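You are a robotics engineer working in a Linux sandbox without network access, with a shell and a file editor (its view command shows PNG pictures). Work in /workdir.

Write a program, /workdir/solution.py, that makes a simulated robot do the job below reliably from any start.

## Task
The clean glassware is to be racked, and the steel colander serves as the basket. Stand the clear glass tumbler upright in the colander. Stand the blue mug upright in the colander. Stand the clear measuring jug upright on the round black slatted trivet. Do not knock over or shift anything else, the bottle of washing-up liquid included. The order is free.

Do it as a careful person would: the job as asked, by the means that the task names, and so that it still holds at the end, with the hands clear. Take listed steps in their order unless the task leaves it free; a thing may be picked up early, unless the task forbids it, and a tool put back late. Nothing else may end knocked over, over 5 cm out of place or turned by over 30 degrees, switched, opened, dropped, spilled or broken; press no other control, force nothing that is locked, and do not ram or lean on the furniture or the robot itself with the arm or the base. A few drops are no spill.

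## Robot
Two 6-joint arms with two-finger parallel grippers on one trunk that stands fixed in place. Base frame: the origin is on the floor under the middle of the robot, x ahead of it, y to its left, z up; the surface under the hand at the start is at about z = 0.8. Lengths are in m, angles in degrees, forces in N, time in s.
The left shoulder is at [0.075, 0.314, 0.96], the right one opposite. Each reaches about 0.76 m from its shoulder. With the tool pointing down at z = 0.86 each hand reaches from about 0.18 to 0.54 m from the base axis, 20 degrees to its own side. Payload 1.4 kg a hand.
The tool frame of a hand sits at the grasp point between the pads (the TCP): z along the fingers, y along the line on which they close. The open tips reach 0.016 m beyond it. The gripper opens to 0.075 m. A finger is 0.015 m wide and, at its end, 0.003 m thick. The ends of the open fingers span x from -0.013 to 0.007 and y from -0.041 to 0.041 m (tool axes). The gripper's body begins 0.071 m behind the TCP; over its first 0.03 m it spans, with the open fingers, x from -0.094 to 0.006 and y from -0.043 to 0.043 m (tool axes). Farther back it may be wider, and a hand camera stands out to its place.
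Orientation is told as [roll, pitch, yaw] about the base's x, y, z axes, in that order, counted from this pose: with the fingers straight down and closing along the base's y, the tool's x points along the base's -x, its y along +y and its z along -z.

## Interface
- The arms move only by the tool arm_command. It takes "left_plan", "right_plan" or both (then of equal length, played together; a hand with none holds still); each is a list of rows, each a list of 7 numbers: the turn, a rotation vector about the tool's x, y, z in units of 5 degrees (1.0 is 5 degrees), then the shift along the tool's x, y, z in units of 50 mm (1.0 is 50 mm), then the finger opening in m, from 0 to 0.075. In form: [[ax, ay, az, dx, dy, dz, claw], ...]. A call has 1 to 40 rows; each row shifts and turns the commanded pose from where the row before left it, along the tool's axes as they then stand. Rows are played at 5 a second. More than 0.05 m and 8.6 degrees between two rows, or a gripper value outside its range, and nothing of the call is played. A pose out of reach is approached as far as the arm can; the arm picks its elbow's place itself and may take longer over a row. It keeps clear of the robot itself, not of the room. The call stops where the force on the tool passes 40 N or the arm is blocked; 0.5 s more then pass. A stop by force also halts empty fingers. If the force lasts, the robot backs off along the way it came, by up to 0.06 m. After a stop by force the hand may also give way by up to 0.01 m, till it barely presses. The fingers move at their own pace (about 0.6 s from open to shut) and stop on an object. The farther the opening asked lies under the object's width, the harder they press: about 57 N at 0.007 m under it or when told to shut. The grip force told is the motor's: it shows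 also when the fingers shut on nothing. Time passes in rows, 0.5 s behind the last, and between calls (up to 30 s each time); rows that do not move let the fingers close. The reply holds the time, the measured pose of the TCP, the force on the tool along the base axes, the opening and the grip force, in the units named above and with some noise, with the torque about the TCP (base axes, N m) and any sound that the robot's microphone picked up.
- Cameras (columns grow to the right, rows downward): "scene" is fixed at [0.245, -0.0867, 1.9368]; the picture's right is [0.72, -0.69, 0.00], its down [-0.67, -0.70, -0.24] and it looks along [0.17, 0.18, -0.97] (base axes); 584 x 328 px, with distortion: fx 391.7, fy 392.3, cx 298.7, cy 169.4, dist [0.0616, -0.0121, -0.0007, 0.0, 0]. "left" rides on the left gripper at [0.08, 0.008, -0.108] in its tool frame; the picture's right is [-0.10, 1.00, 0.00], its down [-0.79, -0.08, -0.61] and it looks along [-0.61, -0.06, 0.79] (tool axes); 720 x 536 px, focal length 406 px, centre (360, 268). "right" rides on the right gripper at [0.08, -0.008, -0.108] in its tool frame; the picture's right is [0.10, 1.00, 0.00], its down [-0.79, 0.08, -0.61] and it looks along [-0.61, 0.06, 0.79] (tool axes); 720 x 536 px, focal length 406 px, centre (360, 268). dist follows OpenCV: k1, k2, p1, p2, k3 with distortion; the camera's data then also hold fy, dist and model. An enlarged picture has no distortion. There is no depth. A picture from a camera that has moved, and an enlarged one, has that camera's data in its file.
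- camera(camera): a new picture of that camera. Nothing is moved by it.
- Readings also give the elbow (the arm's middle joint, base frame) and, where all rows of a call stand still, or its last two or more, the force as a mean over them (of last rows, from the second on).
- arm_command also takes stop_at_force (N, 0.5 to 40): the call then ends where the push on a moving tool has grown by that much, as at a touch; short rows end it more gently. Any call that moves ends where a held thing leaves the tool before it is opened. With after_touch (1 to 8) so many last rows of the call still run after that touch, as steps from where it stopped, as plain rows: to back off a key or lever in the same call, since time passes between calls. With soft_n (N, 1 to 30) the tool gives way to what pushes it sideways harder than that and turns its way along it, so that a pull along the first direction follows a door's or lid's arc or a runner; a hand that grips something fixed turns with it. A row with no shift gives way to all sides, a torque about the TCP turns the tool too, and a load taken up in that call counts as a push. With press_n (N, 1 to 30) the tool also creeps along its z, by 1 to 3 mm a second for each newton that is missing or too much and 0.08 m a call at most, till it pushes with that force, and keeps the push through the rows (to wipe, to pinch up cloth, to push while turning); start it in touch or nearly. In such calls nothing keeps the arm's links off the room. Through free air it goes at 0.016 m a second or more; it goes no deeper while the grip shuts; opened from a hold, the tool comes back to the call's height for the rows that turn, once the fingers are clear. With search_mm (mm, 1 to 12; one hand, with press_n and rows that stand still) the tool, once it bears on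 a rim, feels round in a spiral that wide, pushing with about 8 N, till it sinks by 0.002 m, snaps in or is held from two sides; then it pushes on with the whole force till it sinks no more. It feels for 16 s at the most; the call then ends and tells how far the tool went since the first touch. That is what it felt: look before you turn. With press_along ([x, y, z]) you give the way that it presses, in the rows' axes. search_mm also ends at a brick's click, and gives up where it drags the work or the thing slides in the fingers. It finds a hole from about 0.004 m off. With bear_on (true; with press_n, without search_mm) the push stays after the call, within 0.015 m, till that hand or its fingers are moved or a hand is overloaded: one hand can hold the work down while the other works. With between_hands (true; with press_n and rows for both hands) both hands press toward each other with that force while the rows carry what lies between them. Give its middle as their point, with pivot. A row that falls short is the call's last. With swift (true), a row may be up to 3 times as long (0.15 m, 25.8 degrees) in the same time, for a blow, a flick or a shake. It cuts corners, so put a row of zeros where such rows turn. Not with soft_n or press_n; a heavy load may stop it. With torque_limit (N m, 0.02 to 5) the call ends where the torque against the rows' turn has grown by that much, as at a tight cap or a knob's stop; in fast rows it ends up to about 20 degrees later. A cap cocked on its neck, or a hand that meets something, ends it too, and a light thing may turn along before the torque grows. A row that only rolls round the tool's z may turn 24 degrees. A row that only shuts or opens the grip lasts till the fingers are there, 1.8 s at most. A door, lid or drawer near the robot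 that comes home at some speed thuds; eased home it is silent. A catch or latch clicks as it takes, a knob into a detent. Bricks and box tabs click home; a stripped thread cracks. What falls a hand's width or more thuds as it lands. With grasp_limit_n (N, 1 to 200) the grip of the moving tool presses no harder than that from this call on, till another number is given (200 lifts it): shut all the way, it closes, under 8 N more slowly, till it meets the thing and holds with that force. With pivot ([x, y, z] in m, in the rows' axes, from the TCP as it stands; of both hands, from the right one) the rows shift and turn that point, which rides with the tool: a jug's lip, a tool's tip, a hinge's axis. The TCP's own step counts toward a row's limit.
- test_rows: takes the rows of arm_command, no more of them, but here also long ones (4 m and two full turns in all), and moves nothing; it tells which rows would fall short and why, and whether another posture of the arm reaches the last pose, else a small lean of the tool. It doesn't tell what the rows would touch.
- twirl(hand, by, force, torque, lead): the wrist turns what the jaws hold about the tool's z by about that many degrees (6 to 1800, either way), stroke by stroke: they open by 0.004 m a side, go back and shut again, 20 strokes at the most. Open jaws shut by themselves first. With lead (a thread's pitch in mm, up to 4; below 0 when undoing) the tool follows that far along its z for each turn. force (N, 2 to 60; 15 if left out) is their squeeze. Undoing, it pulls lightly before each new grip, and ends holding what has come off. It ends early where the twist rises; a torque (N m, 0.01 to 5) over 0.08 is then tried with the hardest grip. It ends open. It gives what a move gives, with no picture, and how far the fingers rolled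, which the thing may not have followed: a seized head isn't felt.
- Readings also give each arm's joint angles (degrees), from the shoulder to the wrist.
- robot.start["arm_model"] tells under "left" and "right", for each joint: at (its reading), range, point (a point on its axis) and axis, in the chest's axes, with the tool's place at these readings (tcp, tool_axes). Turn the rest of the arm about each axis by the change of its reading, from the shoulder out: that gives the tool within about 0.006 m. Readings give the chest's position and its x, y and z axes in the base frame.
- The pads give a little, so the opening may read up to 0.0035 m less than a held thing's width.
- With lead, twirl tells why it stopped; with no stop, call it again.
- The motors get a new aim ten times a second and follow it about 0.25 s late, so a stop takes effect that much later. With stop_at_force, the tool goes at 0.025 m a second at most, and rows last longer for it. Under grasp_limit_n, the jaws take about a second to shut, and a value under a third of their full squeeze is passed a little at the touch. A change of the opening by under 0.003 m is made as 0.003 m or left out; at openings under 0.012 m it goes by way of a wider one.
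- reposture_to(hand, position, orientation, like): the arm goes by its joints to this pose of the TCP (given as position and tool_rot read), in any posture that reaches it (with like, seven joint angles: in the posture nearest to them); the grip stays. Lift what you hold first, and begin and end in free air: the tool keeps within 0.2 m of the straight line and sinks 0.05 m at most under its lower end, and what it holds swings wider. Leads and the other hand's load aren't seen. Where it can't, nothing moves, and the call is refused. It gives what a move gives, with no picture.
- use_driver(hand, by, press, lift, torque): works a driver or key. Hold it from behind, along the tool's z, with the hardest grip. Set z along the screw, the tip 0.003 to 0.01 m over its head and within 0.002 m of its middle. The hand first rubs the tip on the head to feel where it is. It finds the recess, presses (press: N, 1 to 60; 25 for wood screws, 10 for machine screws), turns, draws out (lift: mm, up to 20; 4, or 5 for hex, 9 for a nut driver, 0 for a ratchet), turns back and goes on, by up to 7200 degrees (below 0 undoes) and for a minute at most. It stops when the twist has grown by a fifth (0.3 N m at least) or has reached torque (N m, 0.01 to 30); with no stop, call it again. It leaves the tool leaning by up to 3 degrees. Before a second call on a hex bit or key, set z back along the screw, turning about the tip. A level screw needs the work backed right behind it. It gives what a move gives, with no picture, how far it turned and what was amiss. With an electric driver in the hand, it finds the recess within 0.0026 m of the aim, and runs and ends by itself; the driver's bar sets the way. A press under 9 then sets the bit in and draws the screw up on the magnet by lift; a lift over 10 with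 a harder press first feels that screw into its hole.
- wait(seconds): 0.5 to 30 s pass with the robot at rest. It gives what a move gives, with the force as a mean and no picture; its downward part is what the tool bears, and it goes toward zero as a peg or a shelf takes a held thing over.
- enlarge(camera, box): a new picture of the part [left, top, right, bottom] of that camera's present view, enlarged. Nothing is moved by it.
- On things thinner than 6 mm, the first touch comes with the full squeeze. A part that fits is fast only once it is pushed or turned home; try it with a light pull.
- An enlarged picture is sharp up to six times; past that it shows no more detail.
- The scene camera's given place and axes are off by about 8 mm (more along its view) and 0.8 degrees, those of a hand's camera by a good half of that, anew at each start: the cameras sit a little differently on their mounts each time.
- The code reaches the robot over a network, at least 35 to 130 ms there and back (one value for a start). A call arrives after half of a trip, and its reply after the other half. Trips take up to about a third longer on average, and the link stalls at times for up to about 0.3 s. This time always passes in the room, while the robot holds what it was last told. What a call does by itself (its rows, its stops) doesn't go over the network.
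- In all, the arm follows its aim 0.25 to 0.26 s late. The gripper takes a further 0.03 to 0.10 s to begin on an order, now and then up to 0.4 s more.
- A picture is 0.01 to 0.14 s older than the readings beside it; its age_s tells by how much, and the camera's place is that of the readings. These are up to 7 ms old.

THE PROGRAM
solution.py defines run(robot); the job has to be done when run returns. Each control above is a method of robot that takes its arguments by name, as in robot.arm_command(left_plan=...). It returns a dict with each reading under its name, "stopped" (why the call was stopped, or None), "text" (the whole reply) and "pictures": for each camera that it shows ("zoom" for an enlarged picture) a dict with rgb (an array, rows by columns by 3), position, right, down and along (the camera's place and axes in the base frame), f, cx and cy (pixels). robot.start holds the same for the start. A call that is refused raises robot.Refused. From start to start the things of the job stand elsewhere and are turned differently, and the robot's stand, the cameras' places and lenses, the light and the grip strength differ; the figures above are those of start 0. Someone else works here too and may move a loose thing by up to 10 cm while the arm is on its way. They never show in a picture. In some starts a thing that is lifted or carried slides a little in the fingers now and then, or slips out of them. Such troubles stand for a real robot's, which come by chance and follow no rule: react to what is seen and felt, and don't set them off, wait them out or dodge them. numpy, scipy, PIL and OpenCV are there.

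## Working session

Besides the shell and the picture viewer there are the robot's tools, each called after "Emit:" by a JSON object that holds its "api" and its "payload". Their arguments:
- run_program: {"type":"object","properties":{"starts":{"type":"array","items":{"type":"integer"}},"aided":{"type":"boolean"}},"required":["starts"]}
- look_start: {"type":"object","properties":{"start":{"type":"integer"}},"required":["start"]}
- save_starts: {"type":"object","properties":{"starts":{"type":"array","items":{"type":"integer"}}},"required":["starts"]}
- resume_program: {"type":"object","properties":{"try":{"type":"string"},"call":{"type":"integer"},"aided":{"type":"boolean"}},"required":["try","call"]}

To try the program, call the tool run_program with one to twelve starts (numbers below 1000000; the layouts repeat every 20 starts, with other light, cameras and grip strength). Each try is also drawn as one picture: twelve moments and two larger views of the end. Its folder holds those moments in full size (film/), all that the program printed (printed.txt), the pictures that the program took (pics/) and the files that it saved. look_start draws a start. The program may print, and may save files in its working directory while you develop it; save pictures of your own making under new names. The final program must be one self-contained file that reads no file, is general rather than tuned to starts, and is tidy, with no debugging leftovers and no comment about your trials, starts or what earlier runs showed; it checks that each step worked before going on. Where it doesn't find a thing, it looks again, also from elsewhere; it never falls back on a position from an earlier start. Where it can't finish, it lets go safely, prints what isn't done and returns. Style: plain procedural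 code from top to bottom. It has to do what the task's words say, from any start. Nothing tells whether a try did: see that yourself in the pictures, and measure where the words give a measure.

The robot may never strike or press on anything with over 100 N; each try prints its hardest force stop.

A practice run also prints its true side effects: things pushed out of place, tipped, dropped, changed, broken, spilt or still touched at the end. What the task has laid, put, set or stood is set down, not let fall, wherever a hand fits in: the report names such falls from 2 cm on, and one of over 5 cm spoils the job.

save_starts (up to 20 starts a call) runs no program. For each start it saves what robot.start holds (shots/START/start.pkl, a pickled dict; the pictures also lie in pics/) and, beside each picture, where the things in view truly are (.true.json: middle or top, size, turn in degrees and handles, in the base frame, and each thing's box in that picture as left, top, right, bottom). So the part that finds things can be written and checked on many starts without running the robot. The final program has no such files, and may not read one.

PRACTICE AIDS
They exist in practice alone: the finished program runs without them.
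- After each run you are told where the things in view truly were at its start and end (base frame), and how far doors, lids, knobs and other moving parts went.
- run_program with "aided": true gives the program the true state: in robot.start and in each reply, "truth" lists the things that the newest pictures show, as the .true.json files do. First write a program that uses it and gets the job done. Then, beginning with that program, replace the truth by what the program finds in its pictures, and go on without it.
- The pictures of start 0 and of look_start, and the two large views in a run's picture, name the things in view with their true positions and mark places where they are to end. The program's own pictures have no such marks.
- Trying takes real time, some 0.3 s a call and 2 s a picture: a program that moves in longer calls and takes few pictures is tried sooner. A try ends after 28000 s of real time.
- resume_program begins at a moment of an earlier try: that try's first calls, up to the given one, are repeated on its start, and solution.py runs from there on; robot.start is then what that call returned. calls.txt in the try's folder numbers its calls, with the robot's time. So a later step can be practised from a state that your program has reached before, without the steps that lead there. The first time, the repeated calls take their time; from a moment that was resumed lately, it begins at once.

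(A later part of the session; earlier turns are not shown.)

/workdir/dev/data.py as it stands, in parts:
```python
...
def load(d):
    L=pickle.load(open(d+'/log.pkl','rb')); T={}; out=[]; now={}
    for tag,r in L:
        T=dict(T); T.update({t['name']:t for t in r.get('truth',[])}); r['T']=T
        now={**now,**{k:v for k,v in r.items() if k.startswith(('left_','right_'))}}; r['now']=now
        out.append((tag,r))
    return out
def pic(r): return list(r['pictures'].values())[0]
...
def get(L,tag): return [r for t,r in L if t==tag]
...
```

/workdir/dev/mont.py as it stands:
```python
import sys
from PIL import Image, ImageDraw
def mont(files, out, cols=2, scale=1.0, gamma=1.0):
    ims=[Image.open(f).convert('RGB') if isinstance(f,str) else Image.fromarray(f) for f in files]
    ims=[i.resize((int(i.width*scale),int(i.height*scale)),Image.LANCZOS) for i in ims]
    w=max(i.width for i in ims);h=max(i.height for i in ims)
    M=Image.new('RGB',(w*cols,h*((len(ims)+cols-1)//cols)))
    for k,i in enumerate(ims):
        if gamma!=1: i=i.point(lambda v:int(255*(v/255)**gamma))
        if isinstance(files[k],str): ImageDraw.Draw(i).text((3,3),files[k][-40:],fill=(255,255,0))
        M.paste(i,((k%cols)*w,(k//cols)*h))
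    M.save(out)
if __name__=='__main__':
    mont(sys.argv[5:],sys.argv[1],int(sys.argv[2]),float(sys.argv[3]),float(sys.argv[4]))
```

View /tmp/a.png

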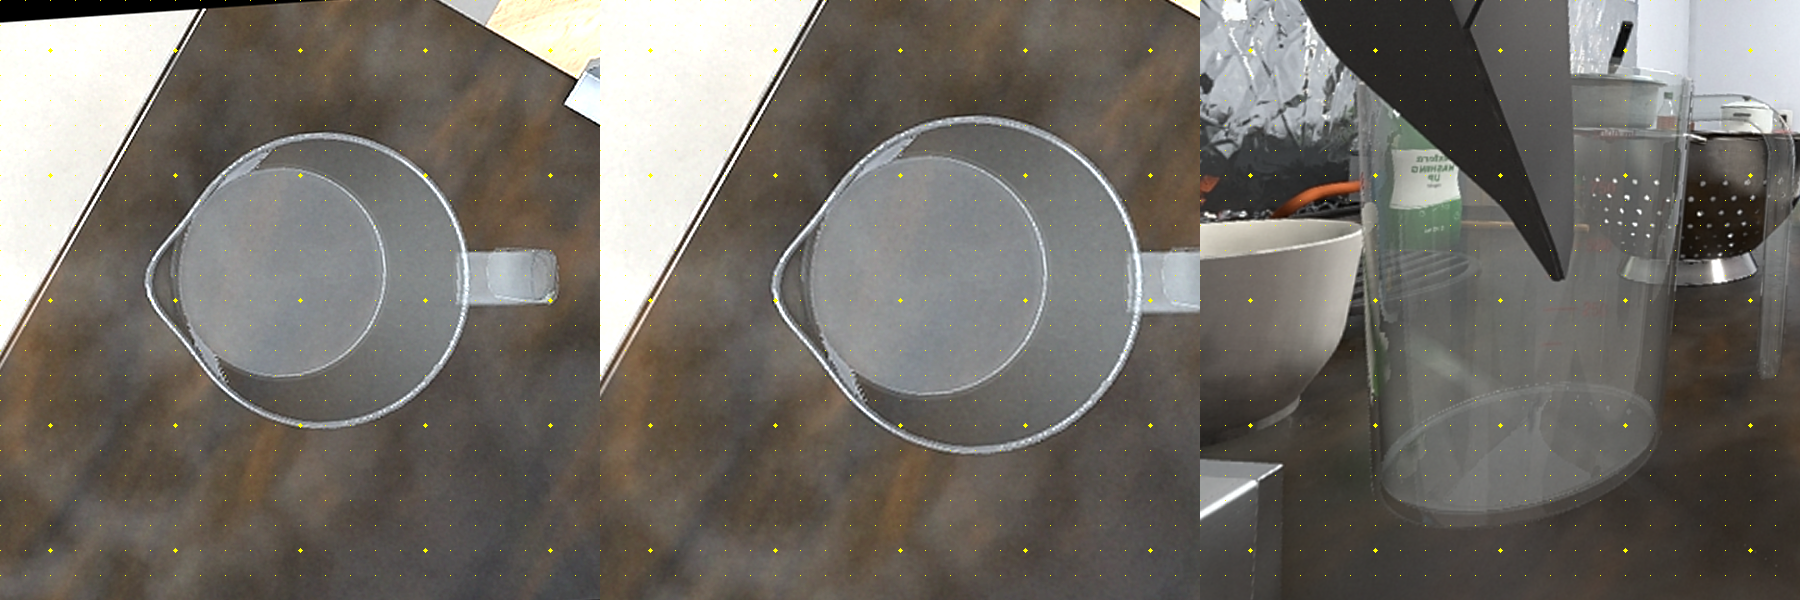

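```bash
cd /workdir && ls && ls dev runs && cat dev/base.py dev/kin.py dev/data.py
```

```text
dev
pics
runs
shots
solution.py
start0
dev:
base.py
data.py
e1.py
e2.py
e3.py
e4.py
e5.py
e6.py
kin.py
lib.py
mont.py

runs:
002_start0
003_start0
004_start0
005_start0
006_start0
007_start15
008_start23
008_start28
008_start30
009_start21
009_start22
009_start24
009_start25
009_start26
009_start27
009_start29
009_start31
009_start32
009_start33
009_start36
009_start38
import pickle
import numpy as np
from scipy.spatial.transform import Rotation as Rot

DOWN = np.diag([-1.0, 1.0, -1.0])
LOG = []

def rpy(r, p, y):
    return Rot.from_euler("xyz", [r, p, y], degrees=True).as_matrix() @ DOWN

def pose(reply, hand):
    return np.array(reply[hand + "_position"]), rpy(*reply[hand + "_tool_rot"])

def rows_between(p0, R0, p1, R1, claw, step=0.035, turn=7.0, n=None):
    rv = Rot.from_matrix(R0.T @ R1).as_rotvec()
    if n is None:
        n = int(max(1, np.ceil(np.linalg.norm(p1 - p0) / step), np.ceil(np.degrees(np.linalg.norm(rv)) / turn)))
    rows = []
    for i in range(n):
        Ri = R0 @ Rot.from_rotvec(rv * i / n).as_matrix()
        rows.append([*(np.degrees(rv) / n / 5), *(Ri.T @ (p1 - p0) / n / 0.05), claw])
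    return [[float(v) for v in r] for r in rows]

def project(cam, P):
    d = np.asarray(P, float) - cam["position"]
    z = d @ cam["along"]
    x, y = d @ cam["right"] / z, d @ cam["down"] / z
    if "dist" in cam:
        k1, k2, p1, p2, k3 = cam["dist"]
        r2 = x * x + y * y
        g = 1 + r2 * (k1 + r2 * (k2 + r2 * k3))
        x, y = x * g + 2 * p1 * x * y + p2 * (r2 + 2 * x * x), y * g + p1 * (r2 + 2 * y * y) + 2 * p2 * x * y
    return np.stack([cam["cx"] + cam["f"] * x, cam["cy"] + cam.get("fy", cam["f"]) * y], -1)

def log(tag, r):
    LOG.append((tag, r))
    return r

def show(tag, r, hand):
    print(tag, 't', r['time_s'], r[hand + "_position"], r[hand + "_tool_rot"], 'F', r[hand + "_force"], 'M', r[hand + "_moment"], 'w', r[hand + "_width"], r[hand+"_grip_force"], r[hand + "_joint angles"], r["stopped"])

def dump():
    pickle.dump(LOG, open("log.pkl", "wb"))

UPPER, FORE, FORE_BEND, WRIST, HAND, CRANK = 0.264, 0.2522, 13.75, 0.074, 0.1663, 0.044
MOUNT = {"left": np.array([0.06, 0.3, 0.96]), "right": np.array([0.06, -0.3, 0.96])}

def joints(hand, p, R):
    Q = p - CRANK * R[:, 0] - HAND * R[:, 2] - MOUNT[hand]
    az = np.arctan2(Q[1], Q[0])
    e, n = np.array([np.cos(az), np.sin(az), 0]), np.array([-np.sin(az), np.cos(az), 0])
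    pitch = np.arctan2(R[:, 2] @ e, R[2, 2]) % (2 * np.pi)
    r, h = Q @ e - 0.02 - WRIST * np.sin(pitch), Q[2] - WRIST * np.cos(pitch)
    c = (r * r + h * h - UPPER ** 2 - FORE ** 2) / (2 * UPPER * FORE)
    if abs(c) > 1:
        return None
    bend = np.arccos(c)
    sh = np.arctan2(r, h) - np.arctan2(FORE * np.sin(bend), UPPER + FORE * np.cos(bend))
    yaw = np.arcsin(R[:, 2] @ n)
    ax = np.cos(pitch) * e - np.sin(pitch) * np.array([0, 0, 1.0])
    roll = np.arctan2(np.cross(ax, R[:, 0]) @ R[:, 2], ax @ R[:, 0])
    az, sh, bend, pitch, yaw, roll = np.degrees([az, sh, bend, pitch, yaw, roll])
    return np.array([az, sh, bend + FORE_BEND, pitch - sh - bend - FORE_BEND, 90 - yaw, roll])

def reachable(hand, p, R, spare=2.0):
    q = joints(hand, p, R)
    return q is not None and FORE_BEND + 4 * spare < q[2] < 175 - spare and abs(q[3]) < 87.5 - spare and abs(q[4] - 90) < 87 - spare and abs(q[5]) < 117 - spare and q[1] > -87

NOW = {}

def truth(name):
    return {t['name']: t for t in NOW['truth']}.get(name)

def tt(name):
    t = truth(name)
    return (name, t['centre'], 'tilt', t['tilt'], 'yaw', t['yaw'], t.get('handles')) if t else (name, None)

def move(robot, hand, way, claw, step=0.035, turn=7.0, tail=0, quiet=False, **k):
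    p, R = pose(NOW, hand)
    rows = []
    for p1, R1 in way:
        p1 = np.array(p1, float)
        if not reachable(hand, p1, R1, 0.5):
            print('UNREACHABLE', p1, joints(hand, p1, R1))
        rows += rows_between(p, R, p1, R1, claw, step, turn)
        p, R = p1, R1
    rows += [[0, 0, 0, 0, 0, 0, claw]] * tail
    for i in range(0, len(rows), 40):
        r = log('mv', robot.arm_command(**{hand + '_plan': rows[i:i + 40]}, **k))
        NOW.update(r)
        extra = {a: b for a, b in r.items() if not a.startswith(('left_', 'right_', 'chest')) and a not in ('text', 'truth', 'pictures', 'time_s', 'stopped') and 'allow' not in a}
        if not quiet:
            show(str(np.round(p, 4)), r, hand)
        if extra: print('    ', extra)
        if r['stopped']:
            break
    return r

def facing(az, tilt):
    return rpy(0, -tilt, az)

def azimuth(hand, p):
    return np.degrees(np.arctan2(p[1] - MOUNT[hand][1], p[0] - MOUNT[hand][0]))

def unit(a):
    return np.array([np.cos(np.radians(a)), np.sin(np.radians(a)), 0.0])

def zoom(robot, P, half, tag='zoom'):
    cam = robot.start['pictures']['scene'] if 'scene' in robot.start['pictures'] else NOW['scene']
    u, v = project(cam, P)
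    h = half * cam['f'] / np.linalg.norm(np.array(P) - cam['position'])
    return log(tag, robot.enlarge(camera='scene', box=[max(0, int(u - h)), max(0, int(v - h)), min(584, int(u + h)), min(328, int(v + h))]))

def rise(robot, hand):
    p, R = pose(NOW, hand)
    az = azimuth(hand, p)
    way = []
    for dz in (0.04, 0.08, 0.12, 0.15):
        for tilt in range(0, 40, 1):
            R1 = Rot.from_rotvec(-np.radians(tilt) * unit(az + 90)).as_matrix() @ R
            if reachable(hand, p + [0, 0, dz], R1):
                break
        way.append((p + [0, 0, dz], R1))
    move(robot, hand, way, 0.075)
import sys, glob, pickle, cv2
sys.path.insert(0,'/workdir/dev')
import numpy as np
from lib import project, unit
from mont import mont
J='measuring jug'
def load(d):
    L=pickle.load(open(d+'/log.pkl','rb')); T={}; out=[]; now={}
    for tag,r in L:
        T=dict(T); T.update({t['name']:t for t in r.get('truth',[])}); r['T']=T
        now={**now,**{k:v for k,v in r.items() if k.startswith(('left_','right_'))}}; r['now']=now
        out.append((tag,r))
    return out
def pic(r): return list(r['pictures'].values())[0]
def axis(T,name):
    t=T[name]; a=np.array(t['centre'])-{'mug':0.019,J:0.0265}.get(name,0)*unit(t['yaw']); a[2]=t['foot_top_z'][0]; return a
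def get(L,tag): return [r for t,r in L if t==tag]
def rect(p,o,e1,e2,half,res=0.0004):
    s=np.arange(-half,half,res); A,B=np.meshgrid(s,s)
    uv=project(p,o+A[...,None]*e1+B[...,None]*e2).astype(np.float32)-0.5
    im=cv2.remap(p['rgb'],uv[...,0],uv[...,1],cv2.INTER_CUBIC)
    return im
def grid(im,half,res=0.0004):
    im=np.ascontiguousarray(im)
    for a in np.arange(-half,half,0.01):
        for b in np.arange(-half,half,0.01):
            big=abs(round(a*100))%5==0 and abs(round(b*100))%5==0
            cv2.circle(im,(int(round((a+half)/res)),int(round((b+half)/res))),2 if big else 0,(255,255,0),-1)
    return im
```

```bash
cd /workdir && cat dev/e6.py dev/e4.py dev/e5.py dev/mont.py
```

```text
Z = np.array([0, 0, 1.0])
J = 'measuring jug'
AIM = {}

def run(robot):
    try:
        go(robot)
    finally:
        dump()

def flat(p):
    return np.array([p[0], p[1], 0.0])

def axis(name):
    t = truth(name)
    return flat(np.array(t['centre']) - {'mug': 0.019, J: 0.024}.get(name, 0) * unit(t['yaw']))

def leaned(hand, p, R):
    for lean in range(0, 60):
        R1 = Rot.from_rotvec(-np.radians(lean) * unit(azimuth(hand, p) + 90)).as_matrix() @ R
        if reachable(hand, p, R1):
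            return R1
    raise ValueError((hand, p))

def angles(hand, p, R):
    e = Rot.from_matrix(R @ DOWN).as_euler('xyz', degrees=True)
    az = azimuth(hand, p)
    e[2] = az + (e[2] - az + 180) % 360 - 180
    return e

def plan(hand, way, claw):
    p, R = AIM[hand]
    rows = []
    for p1, R1 in way:
        p0, e0, e1 = p, angles(hand, p, R), angles(hand, p1, R1)
        n = int(max(np.linalg.norm(p1 - p0) / 0.045, np.linalg.norm(e1 - e0) / 8)) + 1
        for s in np.arange(1, n + 1) / n:
            q = p0 + s * (p1 - p0)
            Q = leaned(hand, q, rpy(*(e0 + s * (e1 - e0))))
            rows += rows_between(p, R, q, Q, claw, 0.049, 8.5)
            p, R = q, Q
    AIM[hand] = p, R
    return rows + [[0, 0, 0, 0, 0, 0, claw]]

def both(robot, L, R, claw=0.075):
    a, b = plan('left', L, claw), plan('right', R, claw)
    n = max(len(a), len(b))
    a += [a[-1]] * (n - len(a)); b += [b[-1]] * (n - len(b))
    for i in range(0, n, 40):
        r = log('mv', robot.arm_command(left_plan=a[i:i + 40], right_plan=b[i:i + 40]))
        NOW.update(r)
        extra = {a: b for a, b in r.items() if not a.startswith(('left_', 'right_', 'chest')) and a not in ('text', 'truth', 'pictures', 'time_s', 'stopped') and 'allow' not in a}
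        if extra: print('    ', extra)
    r['aim'] = dict(AIM)

def go(robot):
    NOW.update(log('start', robot.start))
    rng = np.random.default_rng()
    for h in MOUNT:
        AIM[h] = pose(NOW, h)
    W = {h: [(flat(AIM[h][0]) + 1.02 * Z, AIM[h][1]), (MOUNT[h] + 0.27 * unit(s * 70) + 0.08 * Z, facing(s * 70, 15))] for h, s in (('left', 1), ('right', -1))}
    both(robot, W['left'], W['right'])
    r = log('scene', robot.camera(camera='scene'))
    NOW['truth'] = r['truth']
    for i in range(3):
        for j in range(3):
            log('tile', robot.enlarge(camera='scene', box=[i * 192, j * 108, i * 192 + 200, j * 108 + 112]))
    for name, half in (('mug', 0.11), ('tumbler', 0.11), (J, 0.14)):
        zoom(robot, axis(name) + 0.87 * Z, half, 'zoom ' + name)
    def pics(a, b):
        if a: log(a, robot.camera(camera='left'))
        if b: log(b, robot.camera(camera='right'))
    def survey(h, name, back):
        a = axis(name); az = azimuth(h, a)
        r = max(0.2, np.linalg.norm(flat(a - MOUNT[h])) - back)
        return [(flat(MOUNT[h]) + r * unit(az) + 1.06 * Z, facing(az, 12))]
    def hover(h, name, rad, up, tilt, yaw):
        a = axis(name); az = azimuth(h, a) + rng.uniform(-yaw, yaw)
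        return [(a + rng.choice([-1, 1]) * rad * unit(az + 90) + flat(rng.normal(0, 0.008, 2)) + (truth(name)['foot_top_z'][1] + up) * Z, facing(az, tilt))]
    both(robot, survey('left', 'tumbler', 0.12), survey('right', J, 0.05))
    pics('survey left', 'survey right')
    both(robot, hover('left', 'tumbler', 0.037, 0.06, 30, 40), hover('right', J, 0.058, 0.06, 20, 70), 0.05)
    pics('hover tumbler', 'hover jug')
    c = axis('trivet'); az = azimuth('right', c)
    both(robot, hover('left', 'mug', 0.037, 0.06, 30, 40), [(c - 0.2 * unit(az) + 1.02 * Z, facing(az, 30))], 0.05)
    pics('hover mug', 'hover trivet')
    c = axis('colander'); az = azimuth('left', c)
    a = axis(J); az2 = azimuth('right', a)
    both(robot, [(AIM['left'][0] + 0.05 * Z, AIM['left'][1]), (c - 0.08 * unit(az) + 1.05 * Z, facing(az, 15))], [(a - 0.13 * unit(az2) + 1.0 * Z, facing(az2, 40))])
    pics('hover colander', 'approach jug')

Z = np.array([0, 0, 1.0])

def run(robot):
    try:
        go(robot)
    finally:
        dump()

def axis(name):
    t = truth(name)
    return np.array(t['centre']) - (0.019 * unit(t['yaw']) if name == 'mug' else 0)

def flat(p):
    return np.array([p[0], p[1], 0.0])

def state():
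    c = flat(truth('colander')['centre'])
    return ' | '.join(f"{n} {np.round(axis(n) - c, 3)} r={np.linalg.norm(flat(axis(n)) - c):.3f} tilt {truth(n)['tilt']} yaw {truth(n)['yaw']}" for n in ('mug', 'tumbler')) + f" col {truth('colander')['centre']} {truth('colander')['tilt']}"

def pick(robot, name, side, depth=0.022):
    h = 'left'
    top = truth(name)['foot_top_z'][1]
    for z in (1.0, top + 0.04, top + 0.025):
        a = flat(axis(name))
        az = azimuth(h, a)
        g = a + side * 0.037 * unit(az + 90)
        R = facing(az, 30)
        move(robot, h, [(g + z * Z, R)], 0.04)
    log('L', robot.camera(camera='left'))
    move(robot, h, [(g + (top - depth) * Z, R)], 0.04, step=0.015)
    move(robot, h, [], 0.0, tail=1)
    print(state())
    r = move(robot, h, [(g + 1.06 * Z, R)], 0.0, step=0.015)
    print(state())
    assert not r['stopped']

def put(robot, name, goal, R, step=0.03):
    h = 'left'
    p, _ = pose(NOW, h)
    r = move(robot, h, [(p + goal - axis(name), R)], 0.0, step=step, quiet=True)
    print(r['left_position'], r['left_force'], r['left_width'], state())

def go(robot):
    NOW.update(log('start', robot.start))
    h = 'left'
    rise(robot, h)
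    pick(robot, 'mug', 1)
    c = flat(truth('colander')['centre'])
    az = azimuth(h, c)
    R = facing(az, 30)
    n = unit(az + 90)
    move(robot, h, [(c + 0.02 * n + 1.06 * Z, R)], 0.0)
    c = flat(truth('colander')['centre'])
    put(robot, 'mug', c - 0.02 * n + 0.96 * Z, R)
    log('L', robot.camera(camera='left'))
    put(robot, 'mug', c - 0.026 * n + 0.89 * Z, R)
    for z in (0.88, 0.874, 0.868, 0.868):
        put(robot, 'mug', c - 0.028 * n + z * Z, R)
    move(robot, h, [], 0.025, tail=1)
    print(state())
    p, _ = pose(NOW, h)
    move(robot, h, [(p + 0.1 * Z, R)], 0.025)
    print(state())
    pick(robot, 'tumbler', 1)
    c = flat(truth('colander')['centre'])
    move(robot, h, [(c + 0.095 * n + 1.06 * Z, R)], 0.0)
    m = flat(axis('mug'))
    put(robot, 'tumbler', m + 0.083 * n + 0.985 * Z, R)
    log('L', robot.camera(camera='left'))
    put(robot, 'tumbler', m + 0.083 * n + 0.94 * Z, R)
    log('L', robot.camera(camera='left'))
    for z in (0.915, 0.905, 0.899, 0.894):
        put(robot, 'tumbler', m + 0.077 * n + z * Z, R)
    log('L', robot.camera(camera='left'))
    zoom(robot, c + 0.88 * Z, 0.14)
    move(robot, h, [], 0.025, tail=1)
    print(state())
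    p, _ = pose(NOW, h)
    move(robot, h, [(p + 0.1 * Z, R)], 0.025, step=0.02)
    print(state())
    move(robot, h, [([0.35, 0.35, 1.05], facing(0, 20))], 0.025)
    print(state())
    zoom(robot, c + 0.88 * Z, 0.14)
    NOW.update(robot.wait(seconds=5))
    print(state())

Z = np.array([0, 0, 1.0])
J = 'measuring jug'

def run(robot):
    try:
        go(robot)
    finally:
        dump()

def flat(p):
    return np.array([p[0], p[1], 0.0])

def go(robot):
    NOW.update(log('start', robot.start))
    h = 'right'
    rise(robot, h)
    t = truth(J)
    zoom(robot, t['centre'], 0.11)
    g = flat(t['handles'][0])
    az = t['yaw'] - 180
    move(robot, h, [(g + 0.10 * unit(az - 90) + 1.02 * Z, facing(az + 40, 30)), (g + 0.10 * unit(az - 90) + 0.9 * Z, facing(az + 80, 45))], 0.075)
    log('R', robot.camera(camera='right'))
    R = facing(az, 48)
    move(robot, h, [(g + 0.10 * unit(az - 90) + 1.02 * Z, facing(az + 40, 30)), (g + 1.03 * Z, facing(az, 10))], 0.075)
    log('R', robot.camera(camera='right'))
    for back, z in ((0.05, 0.96), (0.035, 0.935)):
        g = flat(truth(J)['handles'][0])
        move(robot, h, [(g - back * unit(az) + z * Z, R)], 0.06)
    log('R', robot.camera(camera='right'))
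    move(robot, h, [(g + 0.003 * unit(az) + 0.905 * Z, R)], 0.06, step=0.015)
    move(robot, h, [(g + 0.003 * unit(az) + 0.905 * Z, R)], 0.06, step=0.015)
    print(tt(J))
    move(robot, h, [], 0.0, tail=1)
    print(tt(J))
    log('R', robot.camera(camera='right'))
    z0 = NOW['right_position'][2]
    r = move(robot, h, [(g + (z0 + 0.11) * Z, R)], 0.0, step=0.015)
    print(tt(J))
    assert not r['stopped']
    c = flat(truth('trivet')['centre'])
    az = azimuth(h, c)
    R = facing(az, 48)
    g = c - 0.104 * unit(az)
    r = move(robot, h, [(g + (z0 + 0.11) * Z, R)], 0.0, step=0.025)
    print(tt(J))
    log('R', robot.camera(camera='right'))
    for dz in (0.05, 0.03, 0.02, 0.012, 0.012):
        r = move(robot, h, [(g + (z0 + dz) * Z, R)], 0.0, step=0.02)
        print(tt(J))
        if dz == 0.05:
            log('R', robot.camera(camera='right'))
            zoom(robot, c + 0.88 * Z, 0.15)
    move(robot, h, [], 0.06, tail=1)
    print(tt(J))
    p, _ = pose(NOW, h)
    move(robot, h, [(p - 0.06 * R[:, 2], R), (p - 0.06 * R[:, 2] + 0.06 * Z, R)], 0.06)
    print(tt(J))
import sys
from PIL import Image, ImageDraw
def mont(files, out, cols=2, scale=1.0, gamma=1.0):
    ims=[Image.open(f).convert('RGB') if isinstance(f,str) else Image.fromarray(f) for f in files]
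    ims=[i.resize((int(i.width*scale),int(i.height*scale)),Image.LANCZOS) for i in ims]
    w=max(i.width for i in ims);h=max(i.height for i in ims)
    M=Image.new('RGB',(w*cols,h*((len(ims)+cols-1)//cols)))
    for k,i in enumerate(ims):
        if gamma!=1: i=i.point(lambda v:int(255*(v/255)**gamma))
        if isinstance(files[k],str): ImageDraw.Draw(i).text((3,3),files[k][-40:],fill=(255,255,0))
        M.paste(i,((k%cols)*w,(k//cols)*h))
    M.save(out)
if __name__=='__main__':
    mont(sys.argv[5:],sys.argv[1],int(sys.argv[2]),float(sys.argv[3]),float(sys.argv[4]))
```

```bash
cd /workdir && cat > /tmp/v1.py <<'EOF'
import sys; sys.path.insert(0,'dev')
from data import *
ds=sorted(glob.glob('runs/00[89]_*'))
ims=[]
for d in ds:
    L=load(d); ims.append(pic(get(L,'scene')[0])['rgb'])
mont(ims,'/tmp/a.png',3,1.0)
L=load(ds[3]); ims=[pic(get(L,t)[0])['rgb'] for t in ['survey left','survey right','hover tumbler','hover jug','hover mug','hover trivet','hover colander','approach jug']]
mont(ims,'/tmp/b.png',3,0.8)
print(ds)
print(L[0][1]['T'].keys())
for k,v in L[-1][1]['T'].items(): print(v)
print({k:v for k,v in pic(get(L,'scene')[0]).items() if k!='rgb'})
print({k:v for k,v in pic(get(L,'hover mug')[0]).items() if k!='rgb'})
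EOF
python3 /tmp/v1.py
```

```text
['runs/008_start23', 'runs/008_start28', 'runs/008_start30', 'runs/009_start21', 'runs/009_start22', 'runs/009_start24', 'runs/009_start25', 'runs/009_start26', 'runs/009_start27', 'runs/009_start29', 'runs/009_start31', 'runs/009_start32', 'runs/009_start33', 'runs/009_start36', 'runs/009_start38']
dict_keys(['tumbler', 'colander', 'mug', 'measuring jug', 'trivet', 'washing-up liquid', 'cup of peas', 'cup of sweetcorn', 'top counter unit drawer', 'left burner knob', 'second counter unit drawer', 'pot lid'])
{'name': 'tumbler', 'centre': [0.425, 0.37, 0.846], 'size': [0.08, 0.078, 0.092], 'yaw': 112.0, 'tilt': 0, 'foot_top_z': [0.8, 0.892]}
{'name': 'colander', 'centre': [0.404, 0.14, 0.862], 'size': [0.3, 0.236, 0.125], 'yaw': -2.0, 'tilt': 0, 'foot_top_z': [0.8, 0.925], 'handles': [[0.551, 0.135, 0.921], [0.257, 0.145, 0.921]]}
{'name': 'mug', 'centre': [0.3, 0.445, 0.847], 'size': [0.116, 0.078, 0.095], 'yaw': 107.0, 'tilt': 0, 'foot_top_z': [0.8, 0.895], 'handles': [[0.283, 0.496, 0.855]]}
{'name': 'measuring jug', 'centre': [0.461, -0.199, 0.872], 'size': [0.173, 0.12, 0.145], 'yaw': -58.0, 'tilt': 0, 'foot_top_z': [0.8, 0.945], 'handles': [[0.503, -0.268, 0.88]]}
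{'name': 'trivet', 'centre': [0.684, -0.025, 0.809], 'size': [0.18, 0.18, 0.018], 'yaw': 1.0, 'tilt': 0, 'foot_top_z': [0.8, 0.818]}
{'name': 'washing-up liquid', 'centre': [0.728, 0.157, 0.912], 'size': [0.078, 0.05, 0.225], 'yaw': -178.0, 'tilt': 0, 'foot_top_z': [0.8, 1.025]}
{'name': 'cup of peas', 'centre': [0.58, -0.19, 0.838], 'size': [0.096, 0.094, 0.075], 'yaw': -90.0, 'tilt': 0, 'foot_top_z': [0.8, 0.875]}
{'name': 'cup of sweetcorn', 'centre': [0.705, -0.235, 0.838], 'size': [0.096, 0.094, 0.075], 'yaw': -90.0, 'tilt': 0, 'foot_top_z': [0.8, 0.875]}
{'name': 'top counter unit drawer', 'centre': [0.51, 0.655, 0.684], 'handles': [[0.26, 0.655, 0.698]], 'moves': 'slides', 'axis': [-1.0, 0.0, 0.0], 'now': 0.0, 'shut_open': [0.0, 0.475]}
{'name': 'left burner knob', 'centre': [0.589, 0.85, 0.851], 'handles': [[0.581, 0.85, 0.851]], 'moves': 'turns', 'axis': [-1.0, 0.0, 0.0], 'pivot': [0.598, 0.85, 0.851], 'now': 0.0, 'shut_open': [0.0, 160.0]}
{'name': 'second counter unit drawer', 'centre': [0.51, 0.655, 0.562], 'handles': [[0.26, 0.655, 0.576]], 'moves': 'slides', 'axis': [-1.0, 0.0, 0.0], 'now': 0.0, 'shut_open': [0.0, 0.475]}
{'name': 'pot lid', 'centre': [0.915, -0.18, 0.824], 'size': [0.212, 0.207, 0.048], 'yaw': -90.0, 'tilt': 0, 'foot_top_z': [0.8, 0.848]}
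{'name': 'right burner knob', 'centre': [0.589, 0.482, 0.851], 'handles': [[0.581, 0.482, 0.851]], 'moves': 'turns', 'axis': [-1.0, 0.0, 0.0], 'pivot': [0.598, 0.482, 0.851], 'now': 0.0, 'shut_open': [0.0, 160.0]}
{'name': 'pan support', 'centre': [0.822, 0.472, 0.91], 'size': [0.254, 0.267, 0.035], 'yaw': -54.0, 'tilt': 0, 'foot_top_z': [0.893, 0.928]}
{'name': 'wooden spatula', 'centre': [0.76, 0.25, 0.806], 'size': [0.297, 0.057, 0.011], 'yaw': -2.0, 'tilt': 0, 'foot_top_z': [0.8, 0.811], 'handles': [[0.699, 0.252, 0.806]]}
{'name': 'burner cap', 'centre': [0.815, 0.482, 0.908], 'size': [0.086, 0.086, 0.012], 'yaw': -90.0, 'tilt': 0, 'foot_top_z': [0.902, 0.914]}
{'position': array([0.6065, 0.3753, 1.9083]), 'right': array([-0.8075,  0.5898,  0.    ]), 'down': array([ 0.5519,  0.7556, -0.3527]), 'along': array([-0.208 , -0.2848, -0.9357]), 'f': 441.7, 'cx': 298.7, 'cy': 169.4, 'fy': 442.3, 'dist': array([ 0.0616, -0.0121, -0.0007,  0.    ,  0.    ]), 'model': 'radial', 'age_s': 0.096}
{'position': array([0.1826, 0.4499, 1.0077]), 'right': array([-0.138 ,  0.9889,  0.0549]), 'down': array([0.384 , 0.0024, 0.9233]), 'along': array([ 0.913 ,  0.1486, -0.3801]), 'f': 405.6, 'cx': 360.0, 'cy': 268.0, 'age_s': 0.048}
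```

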